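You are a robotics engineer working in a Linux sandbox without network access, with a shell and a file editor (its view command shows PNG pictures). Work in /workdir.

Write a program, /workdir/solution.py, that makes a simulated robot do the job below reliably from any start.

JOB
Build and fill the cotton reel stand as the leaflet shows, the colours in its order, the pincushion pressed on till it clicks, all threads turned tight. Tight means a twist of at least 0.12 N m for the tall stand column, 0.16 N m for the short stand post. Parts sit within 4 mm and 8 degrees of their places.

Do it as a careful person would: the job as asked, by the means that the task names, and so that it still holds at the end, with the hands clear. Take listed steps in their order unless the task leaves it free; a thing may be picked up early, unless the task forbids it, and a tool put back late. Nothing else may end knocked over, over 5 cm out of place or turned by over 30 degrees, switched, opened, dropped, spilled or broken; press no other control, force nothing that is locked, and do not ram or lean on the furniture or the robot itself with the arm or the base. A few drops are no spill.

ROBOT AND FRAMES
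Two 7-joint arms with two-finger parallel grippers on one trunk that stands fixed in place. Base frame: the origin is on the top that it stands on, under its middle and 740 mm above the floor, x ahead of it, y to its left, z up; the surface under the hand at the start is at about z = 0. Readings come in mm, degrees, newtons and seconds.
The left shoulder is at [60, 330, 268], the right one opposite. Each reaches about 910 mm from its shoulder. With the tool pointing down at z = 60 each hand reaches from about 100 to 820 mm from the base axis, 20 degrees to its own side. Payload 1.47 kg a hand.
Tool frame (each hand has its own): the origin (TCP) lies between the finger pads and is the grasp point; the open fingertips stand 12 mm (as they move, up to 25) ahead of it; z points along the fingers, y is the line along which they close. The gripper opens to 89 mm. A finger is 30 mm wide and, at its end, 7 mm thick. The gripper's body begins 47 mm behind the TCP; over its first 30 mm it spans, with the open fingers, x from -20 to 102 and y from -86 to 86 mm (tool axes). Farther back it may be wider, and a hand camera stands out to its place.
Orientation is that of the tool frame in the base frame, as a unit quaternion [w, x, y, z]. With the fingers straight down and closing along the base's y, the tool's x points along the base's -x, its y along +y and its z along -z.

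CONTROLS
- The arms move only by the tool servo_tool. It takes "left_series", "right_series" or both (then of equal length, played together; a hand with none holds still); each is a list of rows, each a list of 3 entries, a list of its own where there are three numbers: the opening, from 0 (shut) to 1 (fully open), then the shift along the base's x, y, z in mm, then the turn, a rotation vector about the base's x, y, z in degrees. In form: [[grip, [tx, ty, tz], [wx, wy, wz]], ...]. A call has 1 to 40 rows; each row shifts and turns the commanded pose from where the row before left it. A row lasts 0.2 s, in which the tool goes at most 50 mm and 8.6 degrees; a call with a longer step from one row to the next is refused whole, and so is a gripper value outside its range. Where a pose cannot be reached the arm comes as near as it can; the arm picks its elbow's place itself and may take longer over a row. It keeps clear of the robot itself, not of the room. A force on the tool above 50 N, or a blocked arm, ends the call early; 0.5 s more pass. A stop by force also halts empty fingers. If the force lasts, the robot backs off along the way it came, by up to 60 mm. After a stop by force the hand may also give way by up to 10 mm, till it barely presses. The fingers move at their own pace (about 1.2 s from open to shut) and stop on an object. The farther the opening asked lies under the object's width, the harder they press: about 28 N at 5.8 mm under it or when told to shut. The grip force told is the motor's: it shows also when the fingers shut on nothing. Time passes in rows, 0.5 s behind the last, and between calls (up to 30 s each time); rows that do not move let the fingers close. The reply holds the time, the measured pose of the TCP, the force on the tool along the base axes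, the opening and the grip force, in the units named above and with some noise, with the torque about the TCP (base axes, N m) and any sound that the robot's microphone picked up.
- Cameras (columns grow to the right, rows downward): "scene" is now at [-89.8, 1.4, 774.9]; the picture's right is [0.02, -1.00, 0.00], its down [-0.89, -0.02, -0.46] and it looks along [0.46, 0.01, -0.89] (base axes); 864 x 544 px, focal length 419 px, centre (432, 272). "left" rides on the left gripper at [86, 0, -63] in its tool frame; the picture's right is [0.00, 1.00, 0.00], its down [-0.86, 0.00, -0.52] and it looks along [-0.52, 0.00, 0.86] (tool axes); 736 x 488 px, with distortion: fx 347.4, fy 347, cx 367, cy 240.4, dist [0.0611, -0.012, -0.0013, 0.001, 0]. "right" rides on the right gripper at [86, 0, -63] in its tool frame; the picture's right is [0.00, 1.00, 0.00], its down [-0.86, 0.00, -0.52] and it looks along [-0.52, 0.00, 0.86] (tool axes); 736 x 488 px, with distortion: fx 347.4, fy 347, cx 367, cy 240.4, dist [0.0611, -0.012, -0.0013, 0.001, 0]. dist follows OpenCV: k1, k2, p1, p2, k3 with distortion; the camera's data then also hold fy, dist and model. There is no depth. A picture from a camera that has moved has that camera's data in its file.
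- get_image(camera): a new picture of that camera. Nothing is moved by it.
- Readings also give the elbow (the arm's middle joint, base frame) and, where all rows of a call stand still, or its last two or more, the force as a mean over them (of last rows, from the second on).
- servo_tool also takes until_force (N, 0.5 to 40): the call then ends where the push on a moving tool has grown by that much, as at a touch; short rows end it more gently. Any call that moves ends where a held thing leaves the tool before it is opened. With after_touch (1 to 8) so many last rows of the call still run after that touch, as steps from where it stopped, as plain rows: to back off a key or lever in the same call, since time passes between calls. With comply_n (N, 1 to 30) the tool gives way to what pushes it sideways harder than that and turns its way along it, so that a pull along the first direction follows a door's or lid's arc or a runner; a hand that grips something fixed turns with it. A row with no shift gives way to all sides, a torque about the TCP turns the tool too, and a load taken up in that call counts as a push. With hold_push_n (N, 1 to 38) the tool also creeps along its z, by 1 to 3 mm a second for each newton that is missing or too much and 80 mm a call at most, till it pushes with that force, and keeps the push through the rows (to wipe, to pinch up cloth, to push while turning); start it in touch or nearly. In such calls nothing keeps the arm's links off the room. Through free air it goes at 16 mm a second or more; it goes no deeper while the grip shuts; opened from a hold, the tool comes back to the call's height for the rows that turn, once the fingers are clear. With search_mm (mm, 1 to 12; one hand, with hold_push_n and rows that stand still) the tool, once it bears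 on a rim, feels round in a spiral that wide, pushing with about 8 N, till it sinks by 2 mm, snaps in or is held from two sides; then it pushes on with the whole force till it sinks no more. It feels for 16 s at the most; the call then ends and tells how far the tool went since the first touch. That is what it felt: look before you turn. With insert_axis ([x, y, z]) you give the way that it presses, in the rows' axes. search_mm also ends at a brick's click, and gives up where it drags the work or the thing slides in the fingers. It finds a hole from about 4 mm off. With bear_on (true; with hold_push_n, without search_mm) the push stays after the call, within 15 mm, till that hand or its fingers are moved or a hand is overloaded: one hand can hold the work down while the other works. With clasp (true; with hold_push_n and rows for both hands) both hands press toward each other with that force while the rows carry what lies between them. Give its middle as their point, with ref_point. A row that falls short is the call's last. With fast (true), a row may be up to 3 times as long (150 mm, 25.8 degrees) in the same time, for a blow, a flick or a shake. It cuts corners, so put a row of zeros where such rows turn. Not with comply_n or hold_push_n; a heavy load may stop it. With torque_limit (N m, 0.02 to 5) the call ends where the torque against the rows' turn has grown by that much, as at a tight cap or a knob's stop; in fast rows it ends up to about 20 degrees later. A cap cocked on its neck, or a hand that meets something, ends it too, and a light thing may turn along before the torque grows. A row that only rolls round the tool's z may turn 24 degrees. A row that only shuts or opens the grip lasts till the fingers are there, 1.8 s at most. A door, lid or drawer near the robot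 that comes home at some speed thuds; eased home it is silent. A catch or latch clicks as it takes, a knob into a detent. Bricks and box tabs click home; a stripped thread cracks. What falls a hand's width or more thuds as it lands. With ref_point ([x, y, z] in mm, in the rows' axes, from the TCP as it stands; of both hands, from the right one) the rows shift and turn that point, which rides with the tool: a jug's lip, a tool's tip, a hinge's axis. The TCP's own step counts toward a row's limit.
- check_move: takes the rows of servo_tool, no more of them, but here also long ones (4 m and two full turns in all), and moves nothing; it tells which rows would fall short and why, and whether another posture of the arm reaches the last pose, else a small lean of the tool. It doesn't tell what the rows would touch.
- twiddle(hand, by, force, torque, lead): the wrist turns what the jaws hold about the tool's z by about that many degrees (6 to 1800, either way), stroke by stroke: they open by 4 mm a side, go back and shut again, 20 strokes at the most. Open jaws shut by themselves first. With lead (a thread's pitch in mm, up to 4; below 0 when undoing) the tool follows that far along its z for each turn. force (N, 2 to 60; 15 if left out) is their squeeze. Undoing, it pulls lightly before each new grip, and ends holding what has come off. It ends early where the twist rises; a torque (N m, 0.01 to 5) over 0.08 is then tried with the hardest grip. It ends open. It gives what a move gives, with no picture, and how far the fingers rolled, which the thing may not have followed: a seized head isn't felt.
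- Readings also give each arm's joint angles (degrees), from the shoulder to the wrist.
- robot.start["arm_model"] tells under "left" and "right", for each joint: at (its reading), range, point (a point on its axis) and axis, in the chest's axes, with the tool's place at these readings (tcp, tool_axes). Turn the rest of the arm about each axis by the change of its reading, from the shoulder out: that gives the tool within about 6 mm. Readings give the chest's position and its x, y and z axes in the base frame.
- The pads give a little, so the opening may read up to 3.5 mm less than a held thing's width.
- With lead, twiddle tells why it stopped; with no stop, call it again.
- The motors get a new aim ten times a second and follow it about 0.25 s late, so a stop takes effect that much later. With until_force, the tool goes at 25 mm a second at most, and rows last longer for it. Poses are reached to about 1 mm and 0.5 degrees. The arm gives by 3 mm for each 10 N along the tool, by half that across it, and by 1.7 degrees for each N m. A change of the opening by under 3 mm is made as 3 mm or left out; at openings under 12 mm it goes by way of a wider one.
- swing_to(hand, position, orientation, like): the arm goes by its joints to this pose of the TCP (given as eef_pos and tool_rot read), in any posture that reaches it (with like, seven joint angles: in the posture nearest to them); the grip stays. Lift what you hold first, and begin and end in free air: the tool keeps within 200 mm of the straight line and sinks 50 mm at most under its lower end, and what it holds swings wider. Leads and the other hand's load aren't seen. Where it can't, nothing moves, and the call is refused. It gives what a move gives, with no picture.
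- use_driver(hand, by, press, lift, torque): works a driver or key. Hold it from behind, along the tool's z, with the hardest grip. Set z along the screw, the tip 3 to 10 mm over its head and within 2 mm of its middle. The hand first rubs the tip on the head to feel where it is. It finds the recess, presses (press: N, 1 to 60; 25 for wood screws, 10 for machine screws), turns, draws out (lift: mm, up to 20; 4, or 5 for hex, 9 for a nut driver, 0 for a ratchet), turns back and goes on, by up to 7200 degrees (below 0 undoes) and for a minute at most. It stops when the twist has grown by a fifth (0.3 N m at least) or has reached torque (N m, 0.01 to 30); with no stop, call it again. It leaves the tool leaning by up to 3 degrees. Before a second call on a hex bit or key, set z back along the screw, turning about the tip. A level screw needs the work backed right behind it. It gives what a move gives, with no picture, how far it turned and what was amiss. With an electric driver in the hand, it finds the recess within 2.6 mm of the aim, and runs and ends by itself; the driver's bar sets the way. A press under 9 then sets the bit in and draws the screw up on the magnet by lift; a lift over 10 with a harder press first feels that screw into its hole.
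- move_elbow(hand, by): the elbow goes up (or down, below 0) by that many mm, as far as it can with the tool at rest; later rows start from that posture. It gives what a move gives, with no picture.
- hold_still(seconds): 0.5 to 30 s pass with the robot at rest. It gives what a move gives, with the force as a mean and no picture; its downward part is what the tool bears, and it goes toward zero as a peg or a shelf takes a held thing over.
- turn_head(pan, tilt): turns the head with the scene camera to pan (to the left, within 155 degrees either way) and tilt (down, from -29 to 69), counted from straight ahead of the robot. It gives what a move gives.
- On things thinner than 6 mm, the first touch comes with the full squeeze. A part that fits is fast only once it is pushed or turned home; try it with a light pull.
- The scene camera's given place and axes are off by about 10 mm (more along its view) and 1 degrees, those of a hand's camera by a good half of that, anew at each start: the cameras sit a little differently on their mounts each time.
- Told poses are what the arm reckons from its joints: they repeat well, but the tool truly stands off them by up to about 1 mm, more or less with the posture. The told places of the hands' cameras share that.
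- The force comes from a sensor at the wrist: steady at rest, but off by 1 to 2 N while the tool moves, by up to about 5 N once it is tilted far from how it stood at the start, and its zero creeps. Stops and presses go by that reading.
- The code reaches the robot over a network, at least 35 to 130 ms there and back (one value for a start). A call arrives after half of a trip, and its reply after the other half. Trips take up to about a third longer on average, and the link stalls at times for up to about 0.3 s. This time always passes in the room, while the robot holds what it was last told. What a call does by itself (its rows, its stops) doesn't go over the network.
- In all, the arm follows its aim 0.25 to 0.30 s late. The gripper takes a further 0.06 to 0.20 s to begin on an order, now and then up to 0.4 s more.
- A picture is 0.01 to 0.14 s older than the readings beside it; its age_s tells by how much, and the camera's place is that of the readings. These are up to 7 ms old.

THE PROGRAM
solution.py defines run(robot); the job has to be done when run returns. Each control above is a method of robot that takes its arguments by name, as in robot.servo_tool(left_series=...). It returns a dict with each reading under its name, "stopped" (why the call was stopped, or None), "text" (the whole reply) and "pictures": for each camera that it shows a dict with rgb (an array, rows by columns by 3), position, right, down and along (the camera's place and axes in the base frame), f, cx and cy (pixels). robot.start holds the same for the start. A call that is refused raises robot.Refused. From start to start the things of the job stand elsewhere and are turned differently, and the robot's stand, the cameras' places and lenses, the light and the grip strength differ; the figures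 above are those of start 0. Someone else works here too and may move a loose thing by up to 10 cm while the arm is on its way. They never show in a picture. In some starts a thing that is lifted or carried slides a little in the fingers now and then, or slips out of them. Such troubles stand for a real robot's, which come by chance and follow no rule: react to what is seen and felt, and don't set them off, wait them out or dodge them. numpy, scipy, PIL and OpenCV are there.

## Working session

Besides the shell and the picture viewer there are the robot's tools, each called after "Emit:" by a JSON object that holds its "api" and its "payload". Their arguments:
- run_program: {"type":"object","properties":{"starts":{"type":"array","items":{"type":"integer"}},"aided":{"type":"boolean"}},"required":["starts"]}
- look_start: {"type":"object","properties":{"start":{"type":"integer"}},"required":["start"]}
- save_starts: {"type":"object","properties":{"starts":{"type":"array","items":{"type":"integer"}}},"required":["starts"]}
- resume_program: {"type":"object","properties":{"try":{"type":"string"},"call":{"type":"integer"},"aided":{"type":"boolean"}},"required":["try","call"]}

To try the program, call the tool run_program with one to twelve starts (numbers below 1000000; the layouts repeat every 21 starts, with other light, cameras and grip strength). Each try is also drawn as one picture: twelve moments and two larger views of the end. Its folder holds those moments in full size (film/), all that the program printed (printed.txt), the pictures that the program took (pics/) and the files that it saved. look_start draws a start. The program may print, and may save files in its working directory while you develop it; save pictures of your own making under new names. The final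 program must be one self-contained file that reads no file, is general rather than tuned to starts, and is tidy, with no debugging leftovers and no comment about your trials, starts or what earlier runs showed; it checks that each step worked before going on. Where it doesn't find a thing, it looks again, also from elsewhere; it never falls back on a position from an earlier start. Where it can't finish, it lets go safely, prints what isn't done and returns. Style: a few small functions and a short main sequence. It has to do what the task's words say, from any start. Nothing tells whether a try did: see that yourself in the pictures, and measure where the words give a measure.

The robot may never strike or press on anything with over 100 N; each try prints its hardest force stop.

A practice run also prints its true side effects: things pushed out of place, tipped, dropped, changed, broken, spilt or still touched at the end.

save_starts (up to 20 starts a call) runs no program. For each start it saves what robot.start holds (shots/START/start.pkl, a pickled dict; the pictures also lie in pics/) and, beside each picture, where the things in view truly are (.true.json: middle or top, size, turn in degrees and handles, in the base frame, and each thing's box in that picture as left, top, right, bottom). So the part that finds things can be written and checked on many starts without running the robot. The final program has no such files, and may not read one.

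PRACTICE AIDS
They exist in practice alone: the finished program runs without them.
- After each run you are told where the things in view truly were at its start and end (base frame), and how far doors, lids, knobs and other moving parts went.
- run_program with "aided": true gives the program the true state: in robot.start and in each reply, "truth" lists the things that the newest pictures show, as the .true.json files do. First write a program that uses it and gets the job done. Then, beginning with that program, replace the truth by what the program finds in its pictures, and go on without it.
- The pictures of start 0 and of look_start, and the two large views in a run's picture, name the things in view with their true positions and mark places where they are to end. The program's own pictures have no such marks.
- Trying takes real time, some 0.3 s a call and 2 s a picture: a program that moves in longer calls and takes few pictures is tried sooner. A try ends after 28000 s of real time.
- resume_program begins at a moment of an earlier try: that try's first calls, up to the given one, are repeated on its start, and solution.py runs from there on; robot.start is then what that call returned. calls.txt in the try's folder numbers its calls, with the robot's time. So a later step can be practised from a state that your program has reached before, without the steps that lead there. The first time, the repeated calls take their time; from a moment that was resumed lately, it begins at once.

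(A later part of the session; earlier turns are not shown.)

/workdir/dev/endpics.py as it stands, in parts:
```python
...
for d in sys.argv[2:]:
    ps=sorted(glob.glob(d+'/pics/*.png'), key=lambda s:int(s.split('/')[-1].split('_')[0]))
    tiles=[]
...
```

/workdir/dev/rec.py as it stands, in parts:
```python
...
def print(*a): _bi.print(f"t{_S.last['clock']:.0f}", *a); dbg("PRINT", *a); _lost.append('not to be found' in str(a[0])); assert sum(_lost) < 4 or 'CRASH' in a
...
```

View /workdir/tmp/end054.png

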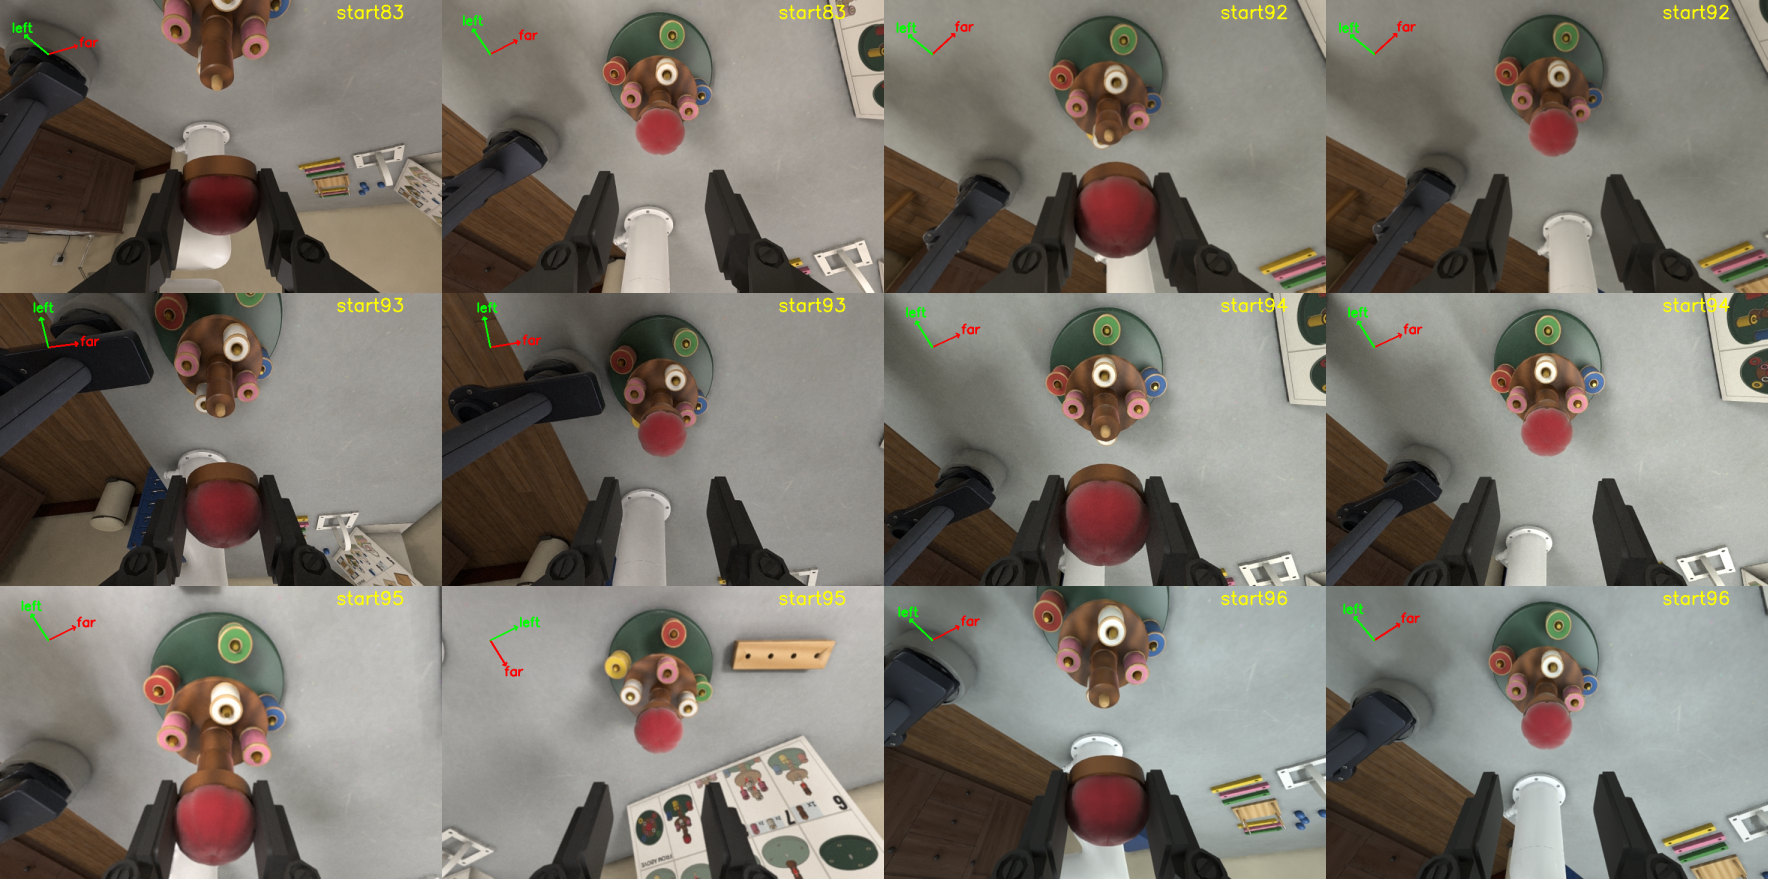

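Emit:
{"api": "run_program", "payload": {"starts": [97,98,99,101,102,104], "aided": false}}

```text
start 97: the program ran to its end; ended at 1470 s after 871 calls; force stops 0; side effects: none; picture: runs/055_start97/film.png
truly, at the start (base frame, mm): iron stand foot middle [280.0, -31.0, 16.0], turned -94.0 degrees; brass reel pin middle [346.0, 276.0, 37.0], turned 93.0 degrees; brass reel pin middle [348.0, 242.0, 37.0], turned 93.0 degrees; brass reel pin middle [350.0, 208.0, 37.0], turned 93.0 degrees; brass reel pin middle [352.0, 174.0, 37.0], turned 93.0 degrees; large cotton reel middle [271.0, 317.0, 21.0], turned 53.0 degrees; large cotton reel middle [128.0, 188.0, 21.0], turned -94.0 degrees; large cotton reel middle [109.0, -31.0, 21.0], turned -64.0 degrees; large cotton reel middle [228.0, 154.0, 21.0], turned -71.0 degrees; upper tier plate middle [447.0, -5.0, 21.0], turned 66.0 degrees; small cotton reel middle [168.0, 137.0, 14.0], turned 31.0 degrees; small cotton reel middle [413.0, -369.0, 14.0], turned -72.0 degrees; small cotton reel middle [378.0, -251.0, 14.0], turned 165.0 degrees; short stand post middle [289.0, -299.0, 31.0], turned -36.0 degrees; pincushion middle [287.0, -225.0, 18.0], turned -103.0 degrees; pin block middle [349.0, 225.0, 11.0], turned -87.0 degrees
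truly, at the end (base frame, mm): iron stand foot middle [280.0, -32.0, 16.0], turned -94.0 degrees; large cotton reel middle [322.0, -79.0, 41.0], turned -19.0 degrees; large cotton reel middle [329.0, 10.0, 41.0], turned -44.0 degrees; large cotton reel middle [238.0, 16.0, 41.0], turned -157.0 degrees; large cotton reel middle [232.0, -73.0, 41.0], turned -75.0 degrees; upper tier plate middle [280.0, -31.0, 126.0], turned 88.0 degrees; small cotton reel middle [257.0, -8.0, 127.0], turned 69.0 degrees; small cotton reel middle [255.0, -54.0, 127.0], turned -17.0 degrees; small cotton reel middle [303.0, -55.0, 127.0], turned -105.0 degrees; tall stand column middle [280.0, -32.0, 81.0], turned 85.0 degrees; short stand post middle [280.0, -32.0, 162.0], turned -34.0 degrees; pincushion middle [464.0, -279.0, 21.0], turned 156.0 degrees
the large yellow reel was not where it had been
the pincushion slipped out of the fingers
the pincushion was not where it had been
the pincushion was not where it had been
the pincushion was not where it had been
the pincushion was not where it had been
the pincushion was not where it had been
the pincushion was not where it had been
the pincushion was not where it had been
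not done: pincushion

start 98: the program ran to its end; ended at 1067 s after 599 calls; force stops 0; side effects: none; picture: runs/055_start98/film.png
truly, at the start (base frame, mm): iron stand foot middle [270.0, -30.0, 16.0], turned -93.0 degrees; brass reel pin middle [366.0, 259.0, 37.0], turned 76.0 degrees; brass reel pin middle [357.0, 226.0, 37.0], turned 76.0 degrees; brass reel pin middle [349.0, 193.0, 37.0], turned 76.0 degrees; brass reel pin middle [341.0, 160.0, 37.0], turned 76.0 degrees; large cotton reel middle [488.0, 141.0, 21.0], turned 103.0 degrees; large cotton reel middle [265.0, 129.0, 21.0], turned -110.0 degrees; large cotton reel middle [89.0, 223.0, 21.0], turned -75.0 degrees; large cotton reel middle [167.0, 233.0, 21.0], turned 80.0 degrees; upper tier plate middle [445.0, -21.0, 21.0], turned 168.0 degrees; small cotton reel middle [421.0, 93.0, 14.0], turned 170.0 degrees; small cotton reel middle [237.0, -176.0, 14.0], turned -36.0 degrees; small cotton reel middle [126.0, -20.0, 14.0], turned 30.0 degrees; small cotton reel middle [106.0, -216.0, 14.0], turned 57.0 degrees; tall stand column middle [133.0, 64.0, 61.0], turned 111.0 degrees; short stand post middle [450.0, -295.0, 31.0], turned 81.0 degrees
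truly, at the end (base frame, mm): iron stand foot middle [270.0, -29.0, 16.0], turned -94.0 degrees; brass reel pin middle [312.0, -77.0, 38.0], turned 44.0 degrees; brass reel pin middle [222.0, -72.0, 38.0], turned 56.0 degrees; brass reel pin middle [318.0, 13.0, 38.0], turned 72.0 degrees; large cotton reel middle [313.0, -78.0, 41.0], turned 175.0 degrees; large cotton reel middle [319.0, 12.0, 41.0], turned -174.0 degrees; large cotton reel middle [228.0, 17.0, 41.0], turned 101.0 degrees; large cotton reel middle [222.0, -73.0, 41.0], turned 36.0 degrees; upper tier plate middle [271.0, -30.0, 126.0], turned -178.0 degrees; small cotton reel middle [247.0, -7.0, 127.0], turned -89.0 degrees; small cotton reel middle [293.0, -5.0, 127.0], turned -10.0 degrees; small cotton reel middle [294.0, -52.0, 127.0], turned 71.0 degrees; small cotton reel middle [248.0, -54.0, 127.0], turned -155.0 degrees; tall stand column middle [270.0, -29.0, 81.0], turned 123.0 degrees; short stand post middle [270.0, -29.0, 162.0], turned 57.0 degrees; pincushion middle [270.0, -29.0, 202.0], turned -165.0 degrees
the large red reel was not where it had been
the stand is built

start 99: the program ran to its end; ended at 1014 s after 593 calls; force stops 0; side effects: none; picture: runs/055_start99/film.png
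truly, at the start (base frame, mm): iron stand foot middle [287.0, 39.0, 16.0], turned 176.0 degrees; brass reel pin middle [482.0, 274.0, 37.0], turned 96.0 degrees; brass reel pin middle [486.0, 240.0, 37.0], turned 96.0 degrees; brass reel pin middle [489.0, 206.0, 37.0], turned 96.0 degrees; brass reel pin middle [493.0, 172.0, 37.0], turned 96.0 degrees; large cotton reel middle [7.0, 228.0, 21.0], turned -101.0 degrees; large cotton reel middle [285.0, 220.0, 21.0], turned 104.0 degrees; large cotton reel middle [444.0, 398.0, 21.0], turned -57.0 degrees; large cotton reel middle [196.0, 299.0, 21.0], turned 118.0 degrees; upper tier plate middle [465.0, 11.0, 21.0], turned 96.0 degrees; small cotton reel middle [99.0, -37.0, 14.0], turned -155.0 degrees; small cotton reel middle [229.0, 233.0, 14.0], turned -43.0 degrees; tall stand column middle [481.0, -98.0, 61.0], turned -73.0 degrees; short stand post middle [337.0, -205.0, 31.0], turned -34.0 degrees; pincushion middle [133.0, -102.0, 18.0], turned -113.0 degrees; pin block middle [487.0, 223.0, 11.0], turned -84.0 degrees
truly, at the end (base frame, mm): iron stand foot middle [287.0, 39.0, 16.0], turned 176.0 degrees; brass reel pin middle [336.0, 81.0, 38.0], turned 175.0 degrees; brass reel pin middle [238.0, -3.0, 38.0], turned 55.0 degrees; brass reel pin middle [328.0, -10.0, 38.0], turned 146.0 degrees; large cotton reel middle [329.0, -11.0, 41.0], turned -46.0 degrees; large cotton reel middle [335.0, 80.0, 41.0], turned 145.0 degrees; large cotton reel middle [245.0, 88.0, 41.0], turned -166.0 degrees; large cotton reel middle [238.0, -2.0, 41.0], turned 69.0 degrees; upper tier plate middle [287.0, 39.0, 126.0], turned 87.0 degrees; small cotton reel middle [265.0, 63.0, 127.0], turned -9.0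 degrees; small cotton reel middle [262.0, 17.0, 127.0], turned -74.0 degrees; small cotton reel middle [309.0, 14.0, 127.0], turned -82.0 degrees; small cotton reel middle [311.0, 61.0, 127.0], turned 27.0 degrees; tall stand column middle [287.0, 39.0, 81.0], turned -77.0 degrees; short stand post middle [287.0, 39.0, 162.0], turned -44.0 degrees; pincushion middle [287.0, 39.0, 202.0], turned -133.0 degrees
the stand is built

start 101: the program ran to its end; ended at 1160 s after 641 calls; force stops 0; side effects: none; picture: runs/055_start101/film.png
truly, at the start (base frame, mm): iron stand foot middle [221.0, -32.0, 16.0], turned 167.0 degrees; brass reel pin middle [377.0, 218.0, 37.0], turned 77.0 degrees; brass reel pin middle [369.0, 185.0, 37.0], turned 77.0 degrees; brass reel pin middle [361.0, 152.0, 37.0], turned 77.0 degrees; brass reel pin middle [353.0, 119.0, 37.0], turned 77.0 degrees; large cotton reel middle [288.0, 186.0, 21.0], turned -91.0 degrees; large cotton reel middle [480.0, 121.0, 21.0], turned 17.0 degrees; large cotton reel middle [278.0, 335.0, 21.0], turned -176.0 degrees; large cotton reel middle [109.0, 169.0, 21.0], turned 118.0 degrees; upper tier plate middle [413.0, -34.0, 21.0], turned -58.0 degrees; small cotton reel middle [241.0, 119.0, 14.0], turned -44.0 degrees; small cotton reel middle [407.0, -145.0, 14.0], turned -104.0 degrees; small cotton reel middle [397.0, -294.0, 14.0], turned 34.0 degrees; small cotton reel middle [433.0, 62.0, 14.0], turned -86.0 degrees; tall stand column middle [315.0, -196.0, 61.0], turned -68.0 degrees; short stand post middle [256.0, -225.0, 31.0], turned -112.0 degrees
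truly, at the end (base frame, mm): iron stand foot middle [220.0, -32.0, 16.0], turned 167.0 degrees; brass reel pin middle [254.0, -86.0, 38.0], turned 1.0 degrees; brass reel pin middle [166.0, -66.0, 38.0], turned 61.0 degrees; brass reel pin middle [187.0, 22.0, 38.0], turned 77.0 degrees; large cotton reel middle [254.0, -87.0, 41.0], turned -149.0 degrees; large cotton reel middle [274.0, 1.0, 41.0], turned 169.0 degrees; large cotton reel middle [187.0, 21.0, 41.0], turned -25.0 degrees; large cotton reel middle [165.0, -66.0, 41.0], turned 31.0 degrees; upper tier plate middle [220.0, -32.0, 126.0], turned -11.0 degrees; small cotton reel middle [201.0, -4.0, 127.0], turned 17.0 degrees; small cotton reel middle [193.0, -50.0, 127.0], turned -178.0 degrees; small cotton reel middle [239.0, -59.0, 127.0], turned -9.0 degrees; small cotton reel middle [247.0, -13.0, 127.0], turned -167.0 degrees; tall stand column middle [220.0, -32.0, 81.0], turned -39.0 degrees; short stand post middle [220.0, -32.0, 162.0], turned -118.0 degrees; pincushion middle [220.0, -32.0, 202.0], turned 108.0 degrees
the small white reel 1 slipped out of the fingers
the stand is built

start 102: the program ran to its end; ended at 1055 s after 600 calls; force stops 0; side effects: none; picture: runs/055_start102/film.png
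truly, at the start (base frame, mm): iron stand foot middle [210.0, 93.0, 16.0], turned -114.0 degrees; brass reel pin middle [360.0, 266.0, 37.0], turned 90.0 degrees; brass reel pin middle [360.0, 232.0, 37.0], turned 90.0 degrees; brass reel pin middle [360.0, 198.0, 37.0], turned 90.0 degrees; brass reel pin middle [361.0, 164.0, 37.0], turned 90.0 degrees; large cotton reel middle [278.0, -115.0, 21.0], turned -96.0 degrees; large cotton reel middle [473.0, 94.0, 21.0], turned -59.0 degrees; large cotton reel middle [419.0, 100.0, 21.0], turned 177.0 degrees; large cotton reel middle [201.0, 285.0, 21.0], turned -67.0 degrees; upper tier plate middle [464.0, -217.0, 21.0], turned 109.0 degrees; small cotton reel middle [455.0, -106.0, 14.0], turned 155.0 degrees; small cotton reel middle [369.0, -194.0, 14.0], turned -149.0 degrees; tall stand column middle [492.0, 28.0, 61.0], turned 96.0 degrees; short stand post middle [351.0, -58.0, 31.0], turned -67.0 degrees; pincushion middle [313.0, -378.0, 18.0], turned 123.0 degrees; pin block middle [360.0, 215.0, 11.0], turned -90.0 degrees
truly, at the end (base frame, mm): iron stand foot middle [210.0, 94.0, 16.0], turned -114.0 degrees; brass reel pin middle [269.0, 116.0, 38.0], turned 156.0 degrees; brass reel pin middle [187.0, 153.0, 38.0], turned 127.0 degrees; brass reel pin middle [150.0, 71.0, 38.0], turned 37.0 degrees; large cotton reel middle [269.0, 116.0, 41.0], turned -8.0 degrees; large cotton reel middle [188.0, 153.0, 41.0], turned 168.0 degrees; large cotton reel middle [150.0, 71.0, 41.0], turned -135.0 degrees; upper tier plate middle [209.0, 94.0, 126.0], turned -113.0 degrees; small cotton reel middle [198.0, 124.0, 127.0], turned -169.0 degrees; small cotton reel middle [239.0, 106.0, 127.0],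 turned 145.0 degrees; small cotton reel middle [222.0, 64.0, 127.0], turned 180.0 degrees; small cotton reel middle [180.0, 81.0, 127.0], turned 128.0 degrees; tall stand column middle [210.0, 94.0, 81.0], turned 101.0 degrees; short stand post middle [210.0, 94.0, 162.0], turned -84.0 degrees; pincushion middle [210.0, 94.0, 202.0], turned -156.0 degrees
the large blue reel was not where it had been
the stand is built

start 104: the program ran to its end; ended at 3009 s after 1338 calls; force stops 0; side effects: none; picture: runs/055_start104/film.png
truly, at the start (base frame, mm): iron stand foot middle [278.0, -20.0, 16.0], turned -90.0 degrees; brass reel pin middle [454.0, 231.0, 37.0], turned 70.0 degrees; brass reel pin middle [443.0, 199.0, 37.0], turned 70.0 degrees; brass reel pin middle [431.0, 167.0, 37.0], turned 70.0 degrees; brass reel pin middle [420.0, 135.0, 37.0], turned 70.0 degrees; large cotton reel middle [311.0, 155.0, 21.0], turned 38.0 degrees; large cotton reel middle [109.0, 46.0, 21.0], turned 67.0 degrees; upper tier plate middle [437.0, 2.0, 21.0], turned -83.0 degrees; small cotton reel middle [396.0, -270.0, 14.0], turned -21.0 degrees; small cotton reel middle [99.0, -98.0, 14.0], turned -130.0 degrees; small cotton reel middle [168.0, -231.0, 14.0], turned -48.0 degrees; small cotton reel middle [472.0, -370.0, 14.0], turned 122.0 degrees; tall stand column middle [464.0, -153.0, 61.0], turned -67.0 degrees; short stand post middle [322.0, -143.0, 31.0], turned -115.0 degrees; reel stand leaflet middle [625.0, -54.0, 133.0], turned -86.0 degrees; pin block middle [437.0, 183.0, 11.0], turned -110.0 degrees
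truly, at the end (base frame, mm): iron stand foot middle [268.0, -29.0, 16.0], turned -91.0 degrees; brass reel pin middle [315.0, 15.0, 38.0], turned 74.0 degrees; large cotton reel middle [313.0, -76.0, 41.0], turned -6.0 degrees; large cotton reel middle [314.0, 16.0, 41.0], turned 81.0 degrees; upper tier plate middle [268.0, -29.0, 126.0], turned -91.0 degrees; small cotton reel middle [99.0, -98.0, 14.0], turned -130.0 degrees; small cotton reel middle [168.0, -231.0, 14.0], turned -48.0 degrees; tall stand column middle [268.0, -29.0, 81.0], turned -65.0 degrees
the tall stand column does not go in
the foot was not where it had been
the large yellow reel slipped out of the fingers
the large blue reel was not where it had been
the small white reel 2 is not to be found
the small white reel 2 is not to be found
the small white reel 2 is not to be found
the small white reel 2 is not to be found
the small white reel 2 is not to be found
the small white reel 2 is not to be found
the small white reel 2 is not to be found
the small white reel 2 is not to be found
not done: small white reel 2, small pink reel 1, small pink reel 2, pincushion
```

```bash
cd /workdir; sed -n 225,290p runs/054_start92/calls.txt | tr '\n' ';' | cut -c1-2500; echo; ls runs/054_start92/pics | grep png | tr '\n' ' '
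```

```text
225 431.5 s servo_tool;226 432.8 s servo_tool;227 433.8 s servo_tool;228 435.0 s hold_still;229 435.1 s get_image;230 437.9 s servo_tool;231 439.6 s swing_to;232 439.7 s check_move;233 441.2 s servo_tool;234 442.3 s hold_still;235 442.4 s get_image;236 443.6 s servo_tool;237 444.8 s hold_still;238 444.9 s get_image;239 446.8 s servo_tool;240 447.9 s servo_tool;241 449.4 s servo_tool;242 450.6 s servo_tool;243 452.3 s servo_tool;244 455.1 s swing_to;245 455.2 s check_move;246 457.4 s servo_tool;247 458.6 s hold_still;248 458.7 s get_image;249 459.9 s servo_tool;250 461.2 s servo_tool;251 463.0 s servo_tool;252 480.2 s servo_tool;253 482.0 s servo_tool;254 482.8 s swing_to;255 483.0 s check_move;256 484.6 s servo_tool;257 485.8 s hold_still;258 485.9 s get_image;259 487.4 s servo_tool;260 489.4 s servo_tool;261 496.4 s servo_tool;262 497.5 s hold_still;263 497.7 s get_image;264 499.1 s servo_tool;265 500.4 s servo_tool;266 501.6 s servo_tool;267 502.7 s hold_still;268 502.8 s get_image;269 505.4 s servo_tool;270 507.2 s swing_to;271 509.9 s swing_to;272 511.9 s swing_to;273 514.1 s swing_to;274 517.0 s swing_to;275 519.6 s swing_to;276 519.7 s check_move;277 521.9 s servo_tool;278 523.1 s hold_still;279 523.2 s get_image;280 524.5 s servo_tool;281 525.6 s hold_still;282 525.8 s get_image;283 527.7 s servo_tool;284 528.8 s servo_tool;285 530.3 s servo_tool;286 531.7 s servo_tool;287 533.7 s servo_tool;288 535.1 s swing_to;289 535.2 s check_move;290 536.6 s servo_tool;

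000_left.png 000_right.png 000_scene.png 006_left.png 010_left.png 013_left.png 020_right.png 023_right.png 027_right.png 032_right.png 036_right.png 039_right.png 043_right.png 046_right.png 050_right.png 053_right.png 065_left.png 068_left.png 072_left.png 075_left.png 079_left.png 082_left.png 086_left.png 092_left.png 095_left.png 107_left.png 112_left.png 129_left.png 134_left.png 139_left.png 142_left.png 153_left.png 158_left.png 164_left.png 170_left.png 173_left.png 184_left.png 191_left.png 196_left.png 202_left.png 205_left.png 216_left.png 223_left.png 228_left.png 234_left.png 237_left.png 248_left.png 253_left.png 258_left.png 265_left.png 268_left.png 278_left.png 289_left.png 295_left.png 300_left.png 312_right.png 315_right.png 325_right.png 331_right.png 336_right.png 346_left.png 349_left.png 360_left.png 365_left.png 370_left.png 382_right.png 385_right.png 396_right.png 401_right.png 406_right.png 412_right.png 415_right.png 426_right.png 431_right.png 436_right.png 442_right.png 445_right.png 456_right.png 461_right.png 477_right.png 481_right.png 486_right.png 489_right.png 499_right.png 505_right.png 510_right.png 521_left.png 524_left.png 534_left.png 540_left.png 545_left.png 555_right.png 558_right.png 568_right.png 574_right.png 579_right.png 589_left.png 592_left.png 602_left.png 607_left.png 613_left.png 623_right.png 626_right.png 636_right.png 641_right.png 651_right.png 
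```

```bash
cd /workdir && cat > dev/mont.py <<'E'
import sys, glob, cv2, numpy as np
out,d,lo,hi=sys.argv[1],sys.argv[2],int(sys.argv[3]),int(sys.argv[4]); sc=float(sys.argv[5]) if len(sys.argv)>5 else 0.5
num=lambda s:int(s.split('/')[-1].split('_')[0])
ps=[p for p in sorted(glob.glob(d+'/pics/*.png'),key=num) if lo<=num(p)<=hi and 'scene' not in p]
t=[]
for p in ps:
    im=cv2.resize(cv2.imread(p),None,fx=sc,fy=sc,interpolation=cv2.INTER_AREA); cv2.putText(im,p.split('/')[-1][:-4],(4,16),0,0.55,(0,255,255),2); t.append(im)
n=max(1,int(1500/t[0].shape[1]))
while len(t)%n: t.append(t[0]*0)
cv2.imwrite(out,np.vstack([np.hstack(t[i:i+n]) for i in range(0,len(t),n)])); print(len(ps))
E
ls runs/055_start97/pics | grep png | sort -n | tail -75 | tr '\n' ' '; python3 dev/mont.py tmp/m.png runs/055_start97 630 735
```

```text
592_right.png 598_right.png 604_right.png 607_right.png 617_right.png 622_right.png 627_right.png 633_right.png 636_right.png 647_right.png 650_right.png 653_right.png 656_right.png 664_left.png 667_left.png 670_left.png 676_right.png 679_right.png 682_right.png 687_right.png 690_right.png 698_left.png 701_left.png 704_left.png 709_right.png 712_right.png 716_right.png 721_right.png 724_right.png 732_left.png 735_left.png 738_left.png 743_right.png 746_right.png 749_right.png 754_right.png 758_right.png 766_left.png 769_left.png 772_left.png 777_right.png 780_right.png 783_right.png 788_right.png 791_right.png 799_left.png 803_left.png 806_left.png 812_right.png 815_right.png 818_right.png 823_right.png 826_right.png 834_left.png 837_left.png 840_left.png 845_right.png 848_right.png 852_right.png 857_right.png 860_right.png 868_left.png 871_left.png 874_left.png 879_right.png 882_right.png 885_right.png 890_right.png 893_right.png 902_left.png 905_left.png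 908_left.png 914_right.png 917_right.png 920_right.png 24
```

View /workdir/tmp/m.png

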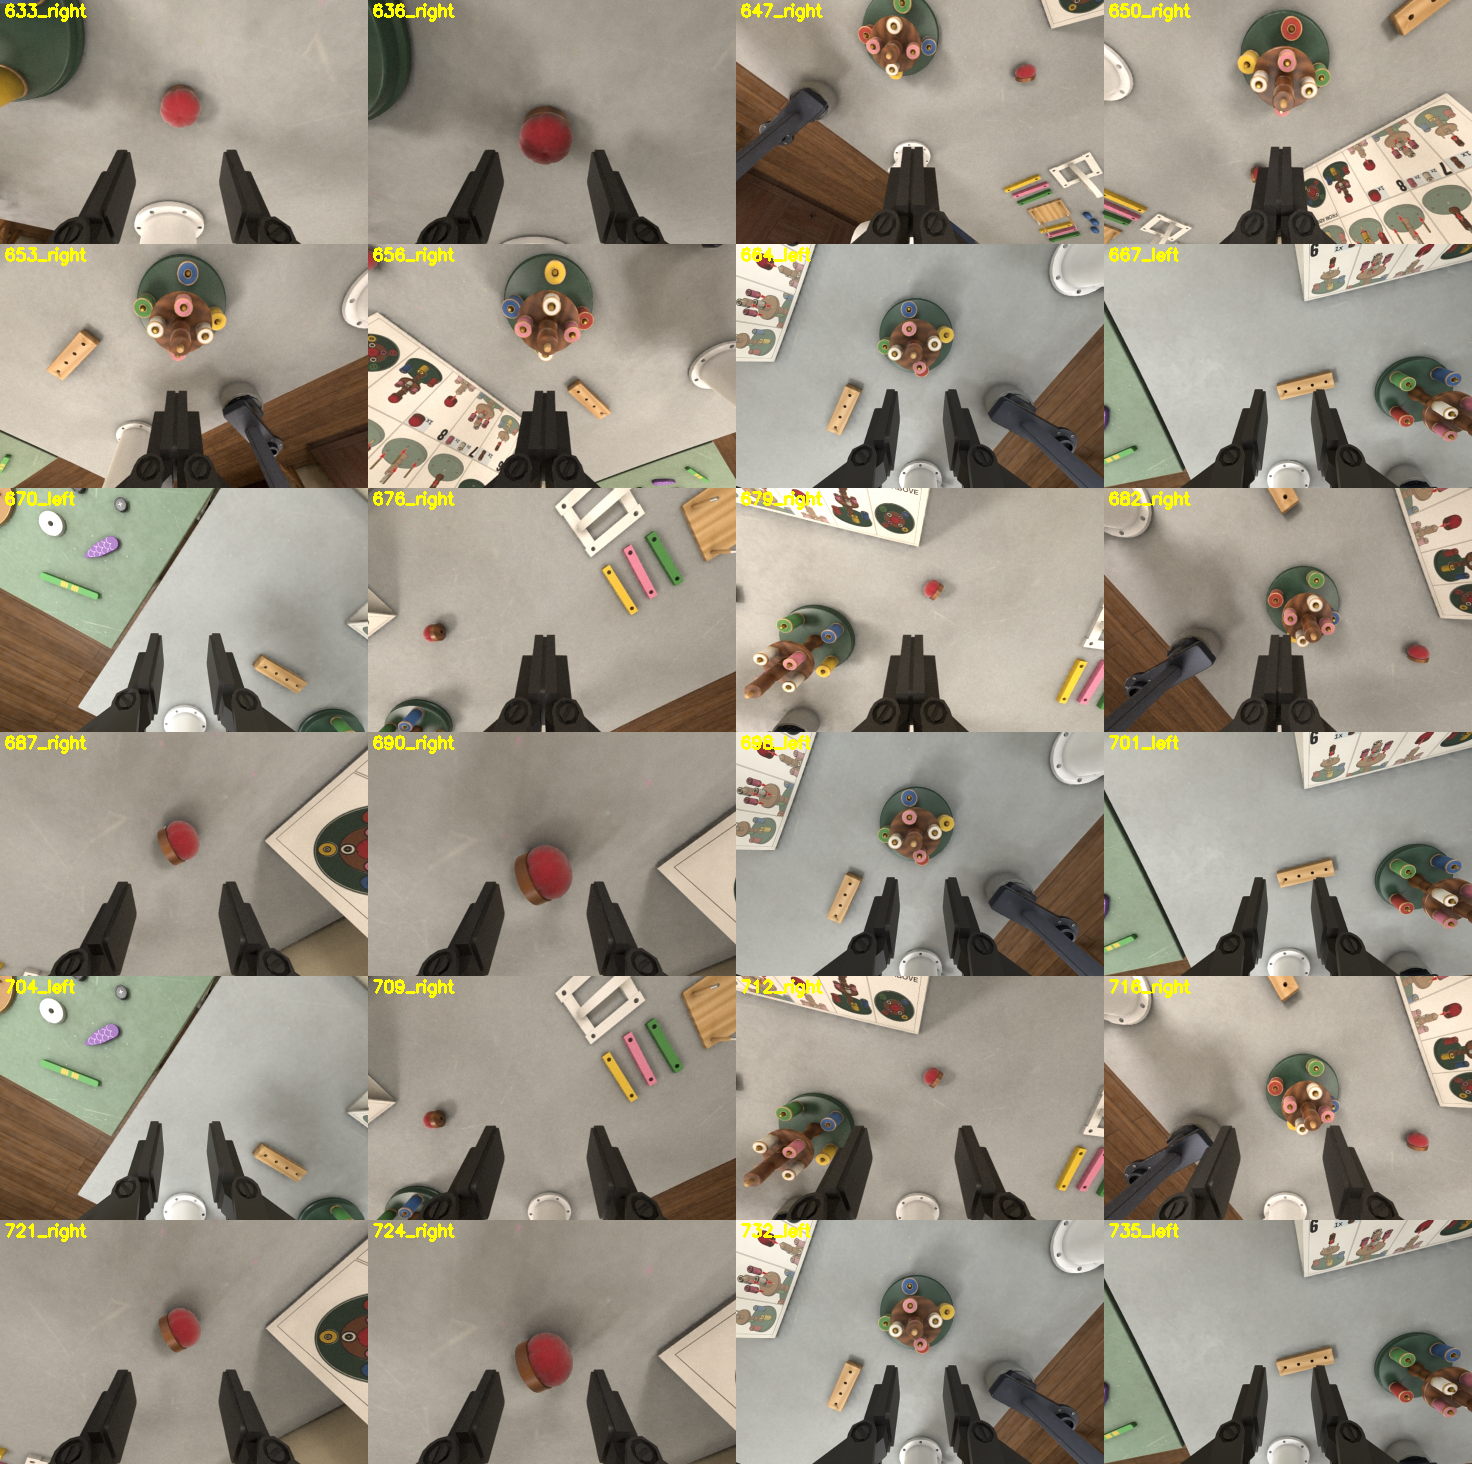

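```bash
cd /workdir && ls runs/055_start104/pics | grep png | sort -n | head -150 | tr '\n' ' '; python3 dev/mont.py tmp/m.png runs/055_start104 84 215
```

```text
000_left.png 000_right.png 000_scene.png 007_left.png 011_left.png 014_left.png 022_right.png 025_right.png 029_right.png 034_right.png 038_right.png 041_right.png 045_right.png 048_right.png 052_right.png 055_right.png 067_left.png 070_left.png 074_left.png 077_left.png 081_left.png 084_left.png 088_left.png 099_right.png 103_right.png 114_right.png 126_right.png 137_left.png 140_left.png 144_left.png 149_right.png 153_right.png 156_right.png 161_right.png 164_right.png 167_right.png 170_right.png 174_right.png 177_right.png 180_right.png 188_left.png 191_left.png 195_left.png 199_right.png 202_right.png 205_right.png 211_right.png 216_right.png 232_right.png 238_right.png 242_right.png 252_right.png 257_right.png 262_right.png 273_left.png 276_left.png 287_left.png 292_left.png 297_left.png 303_left.png 306_left.png 317_left.png 324_left.png 329_left.png 335_left.png 338_left.png 349_left.png 355_left.png 360_left.png 372_right.png 375_right.png 384_right.png 388_right.png 392_right.png 395_right.png 403_left.png 406_left.png 409_left.png 416_right.png 419_right.png 422_right.png 427_right.png 430_right.png 440_right.png 446_right.png 451_right.png 462_left.png 465_left.png 476_left.png 481_left.png 486_left.png 497_right.png 500_right.png 511_right.png 516_right.png 521_right.png 531_left.png 535_left.png 541_left.png 544_left.png 554_left.png 559_left.png 564_left.png 571_left.png 574_left.png 584_left.png 589_left.png 594_left.png 605_right.png 608_right.png 618_right.png 623_right.png 638_right.png 645_right.png 648_right.png 658_right.png 663_right.png 668_right.png 677_left.png 680_left.png 684_left.png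 688_right.png 691_right.png 694_right.png 701_left.png 704_left.png 707_left.png 712_right.png 715_right.png 718_right.png 724_right.png 727_right.png 730_right.png 733_right.png 736_right.png 739_right.png 742_right.png 748_left.png 751_left.png 754_left.png 760_right.png 763_right.png 766_right.png 775_left.png 778_left.png 781_left.png 786_right.png 789_right.png 792_right.png 799_left.png 26
```

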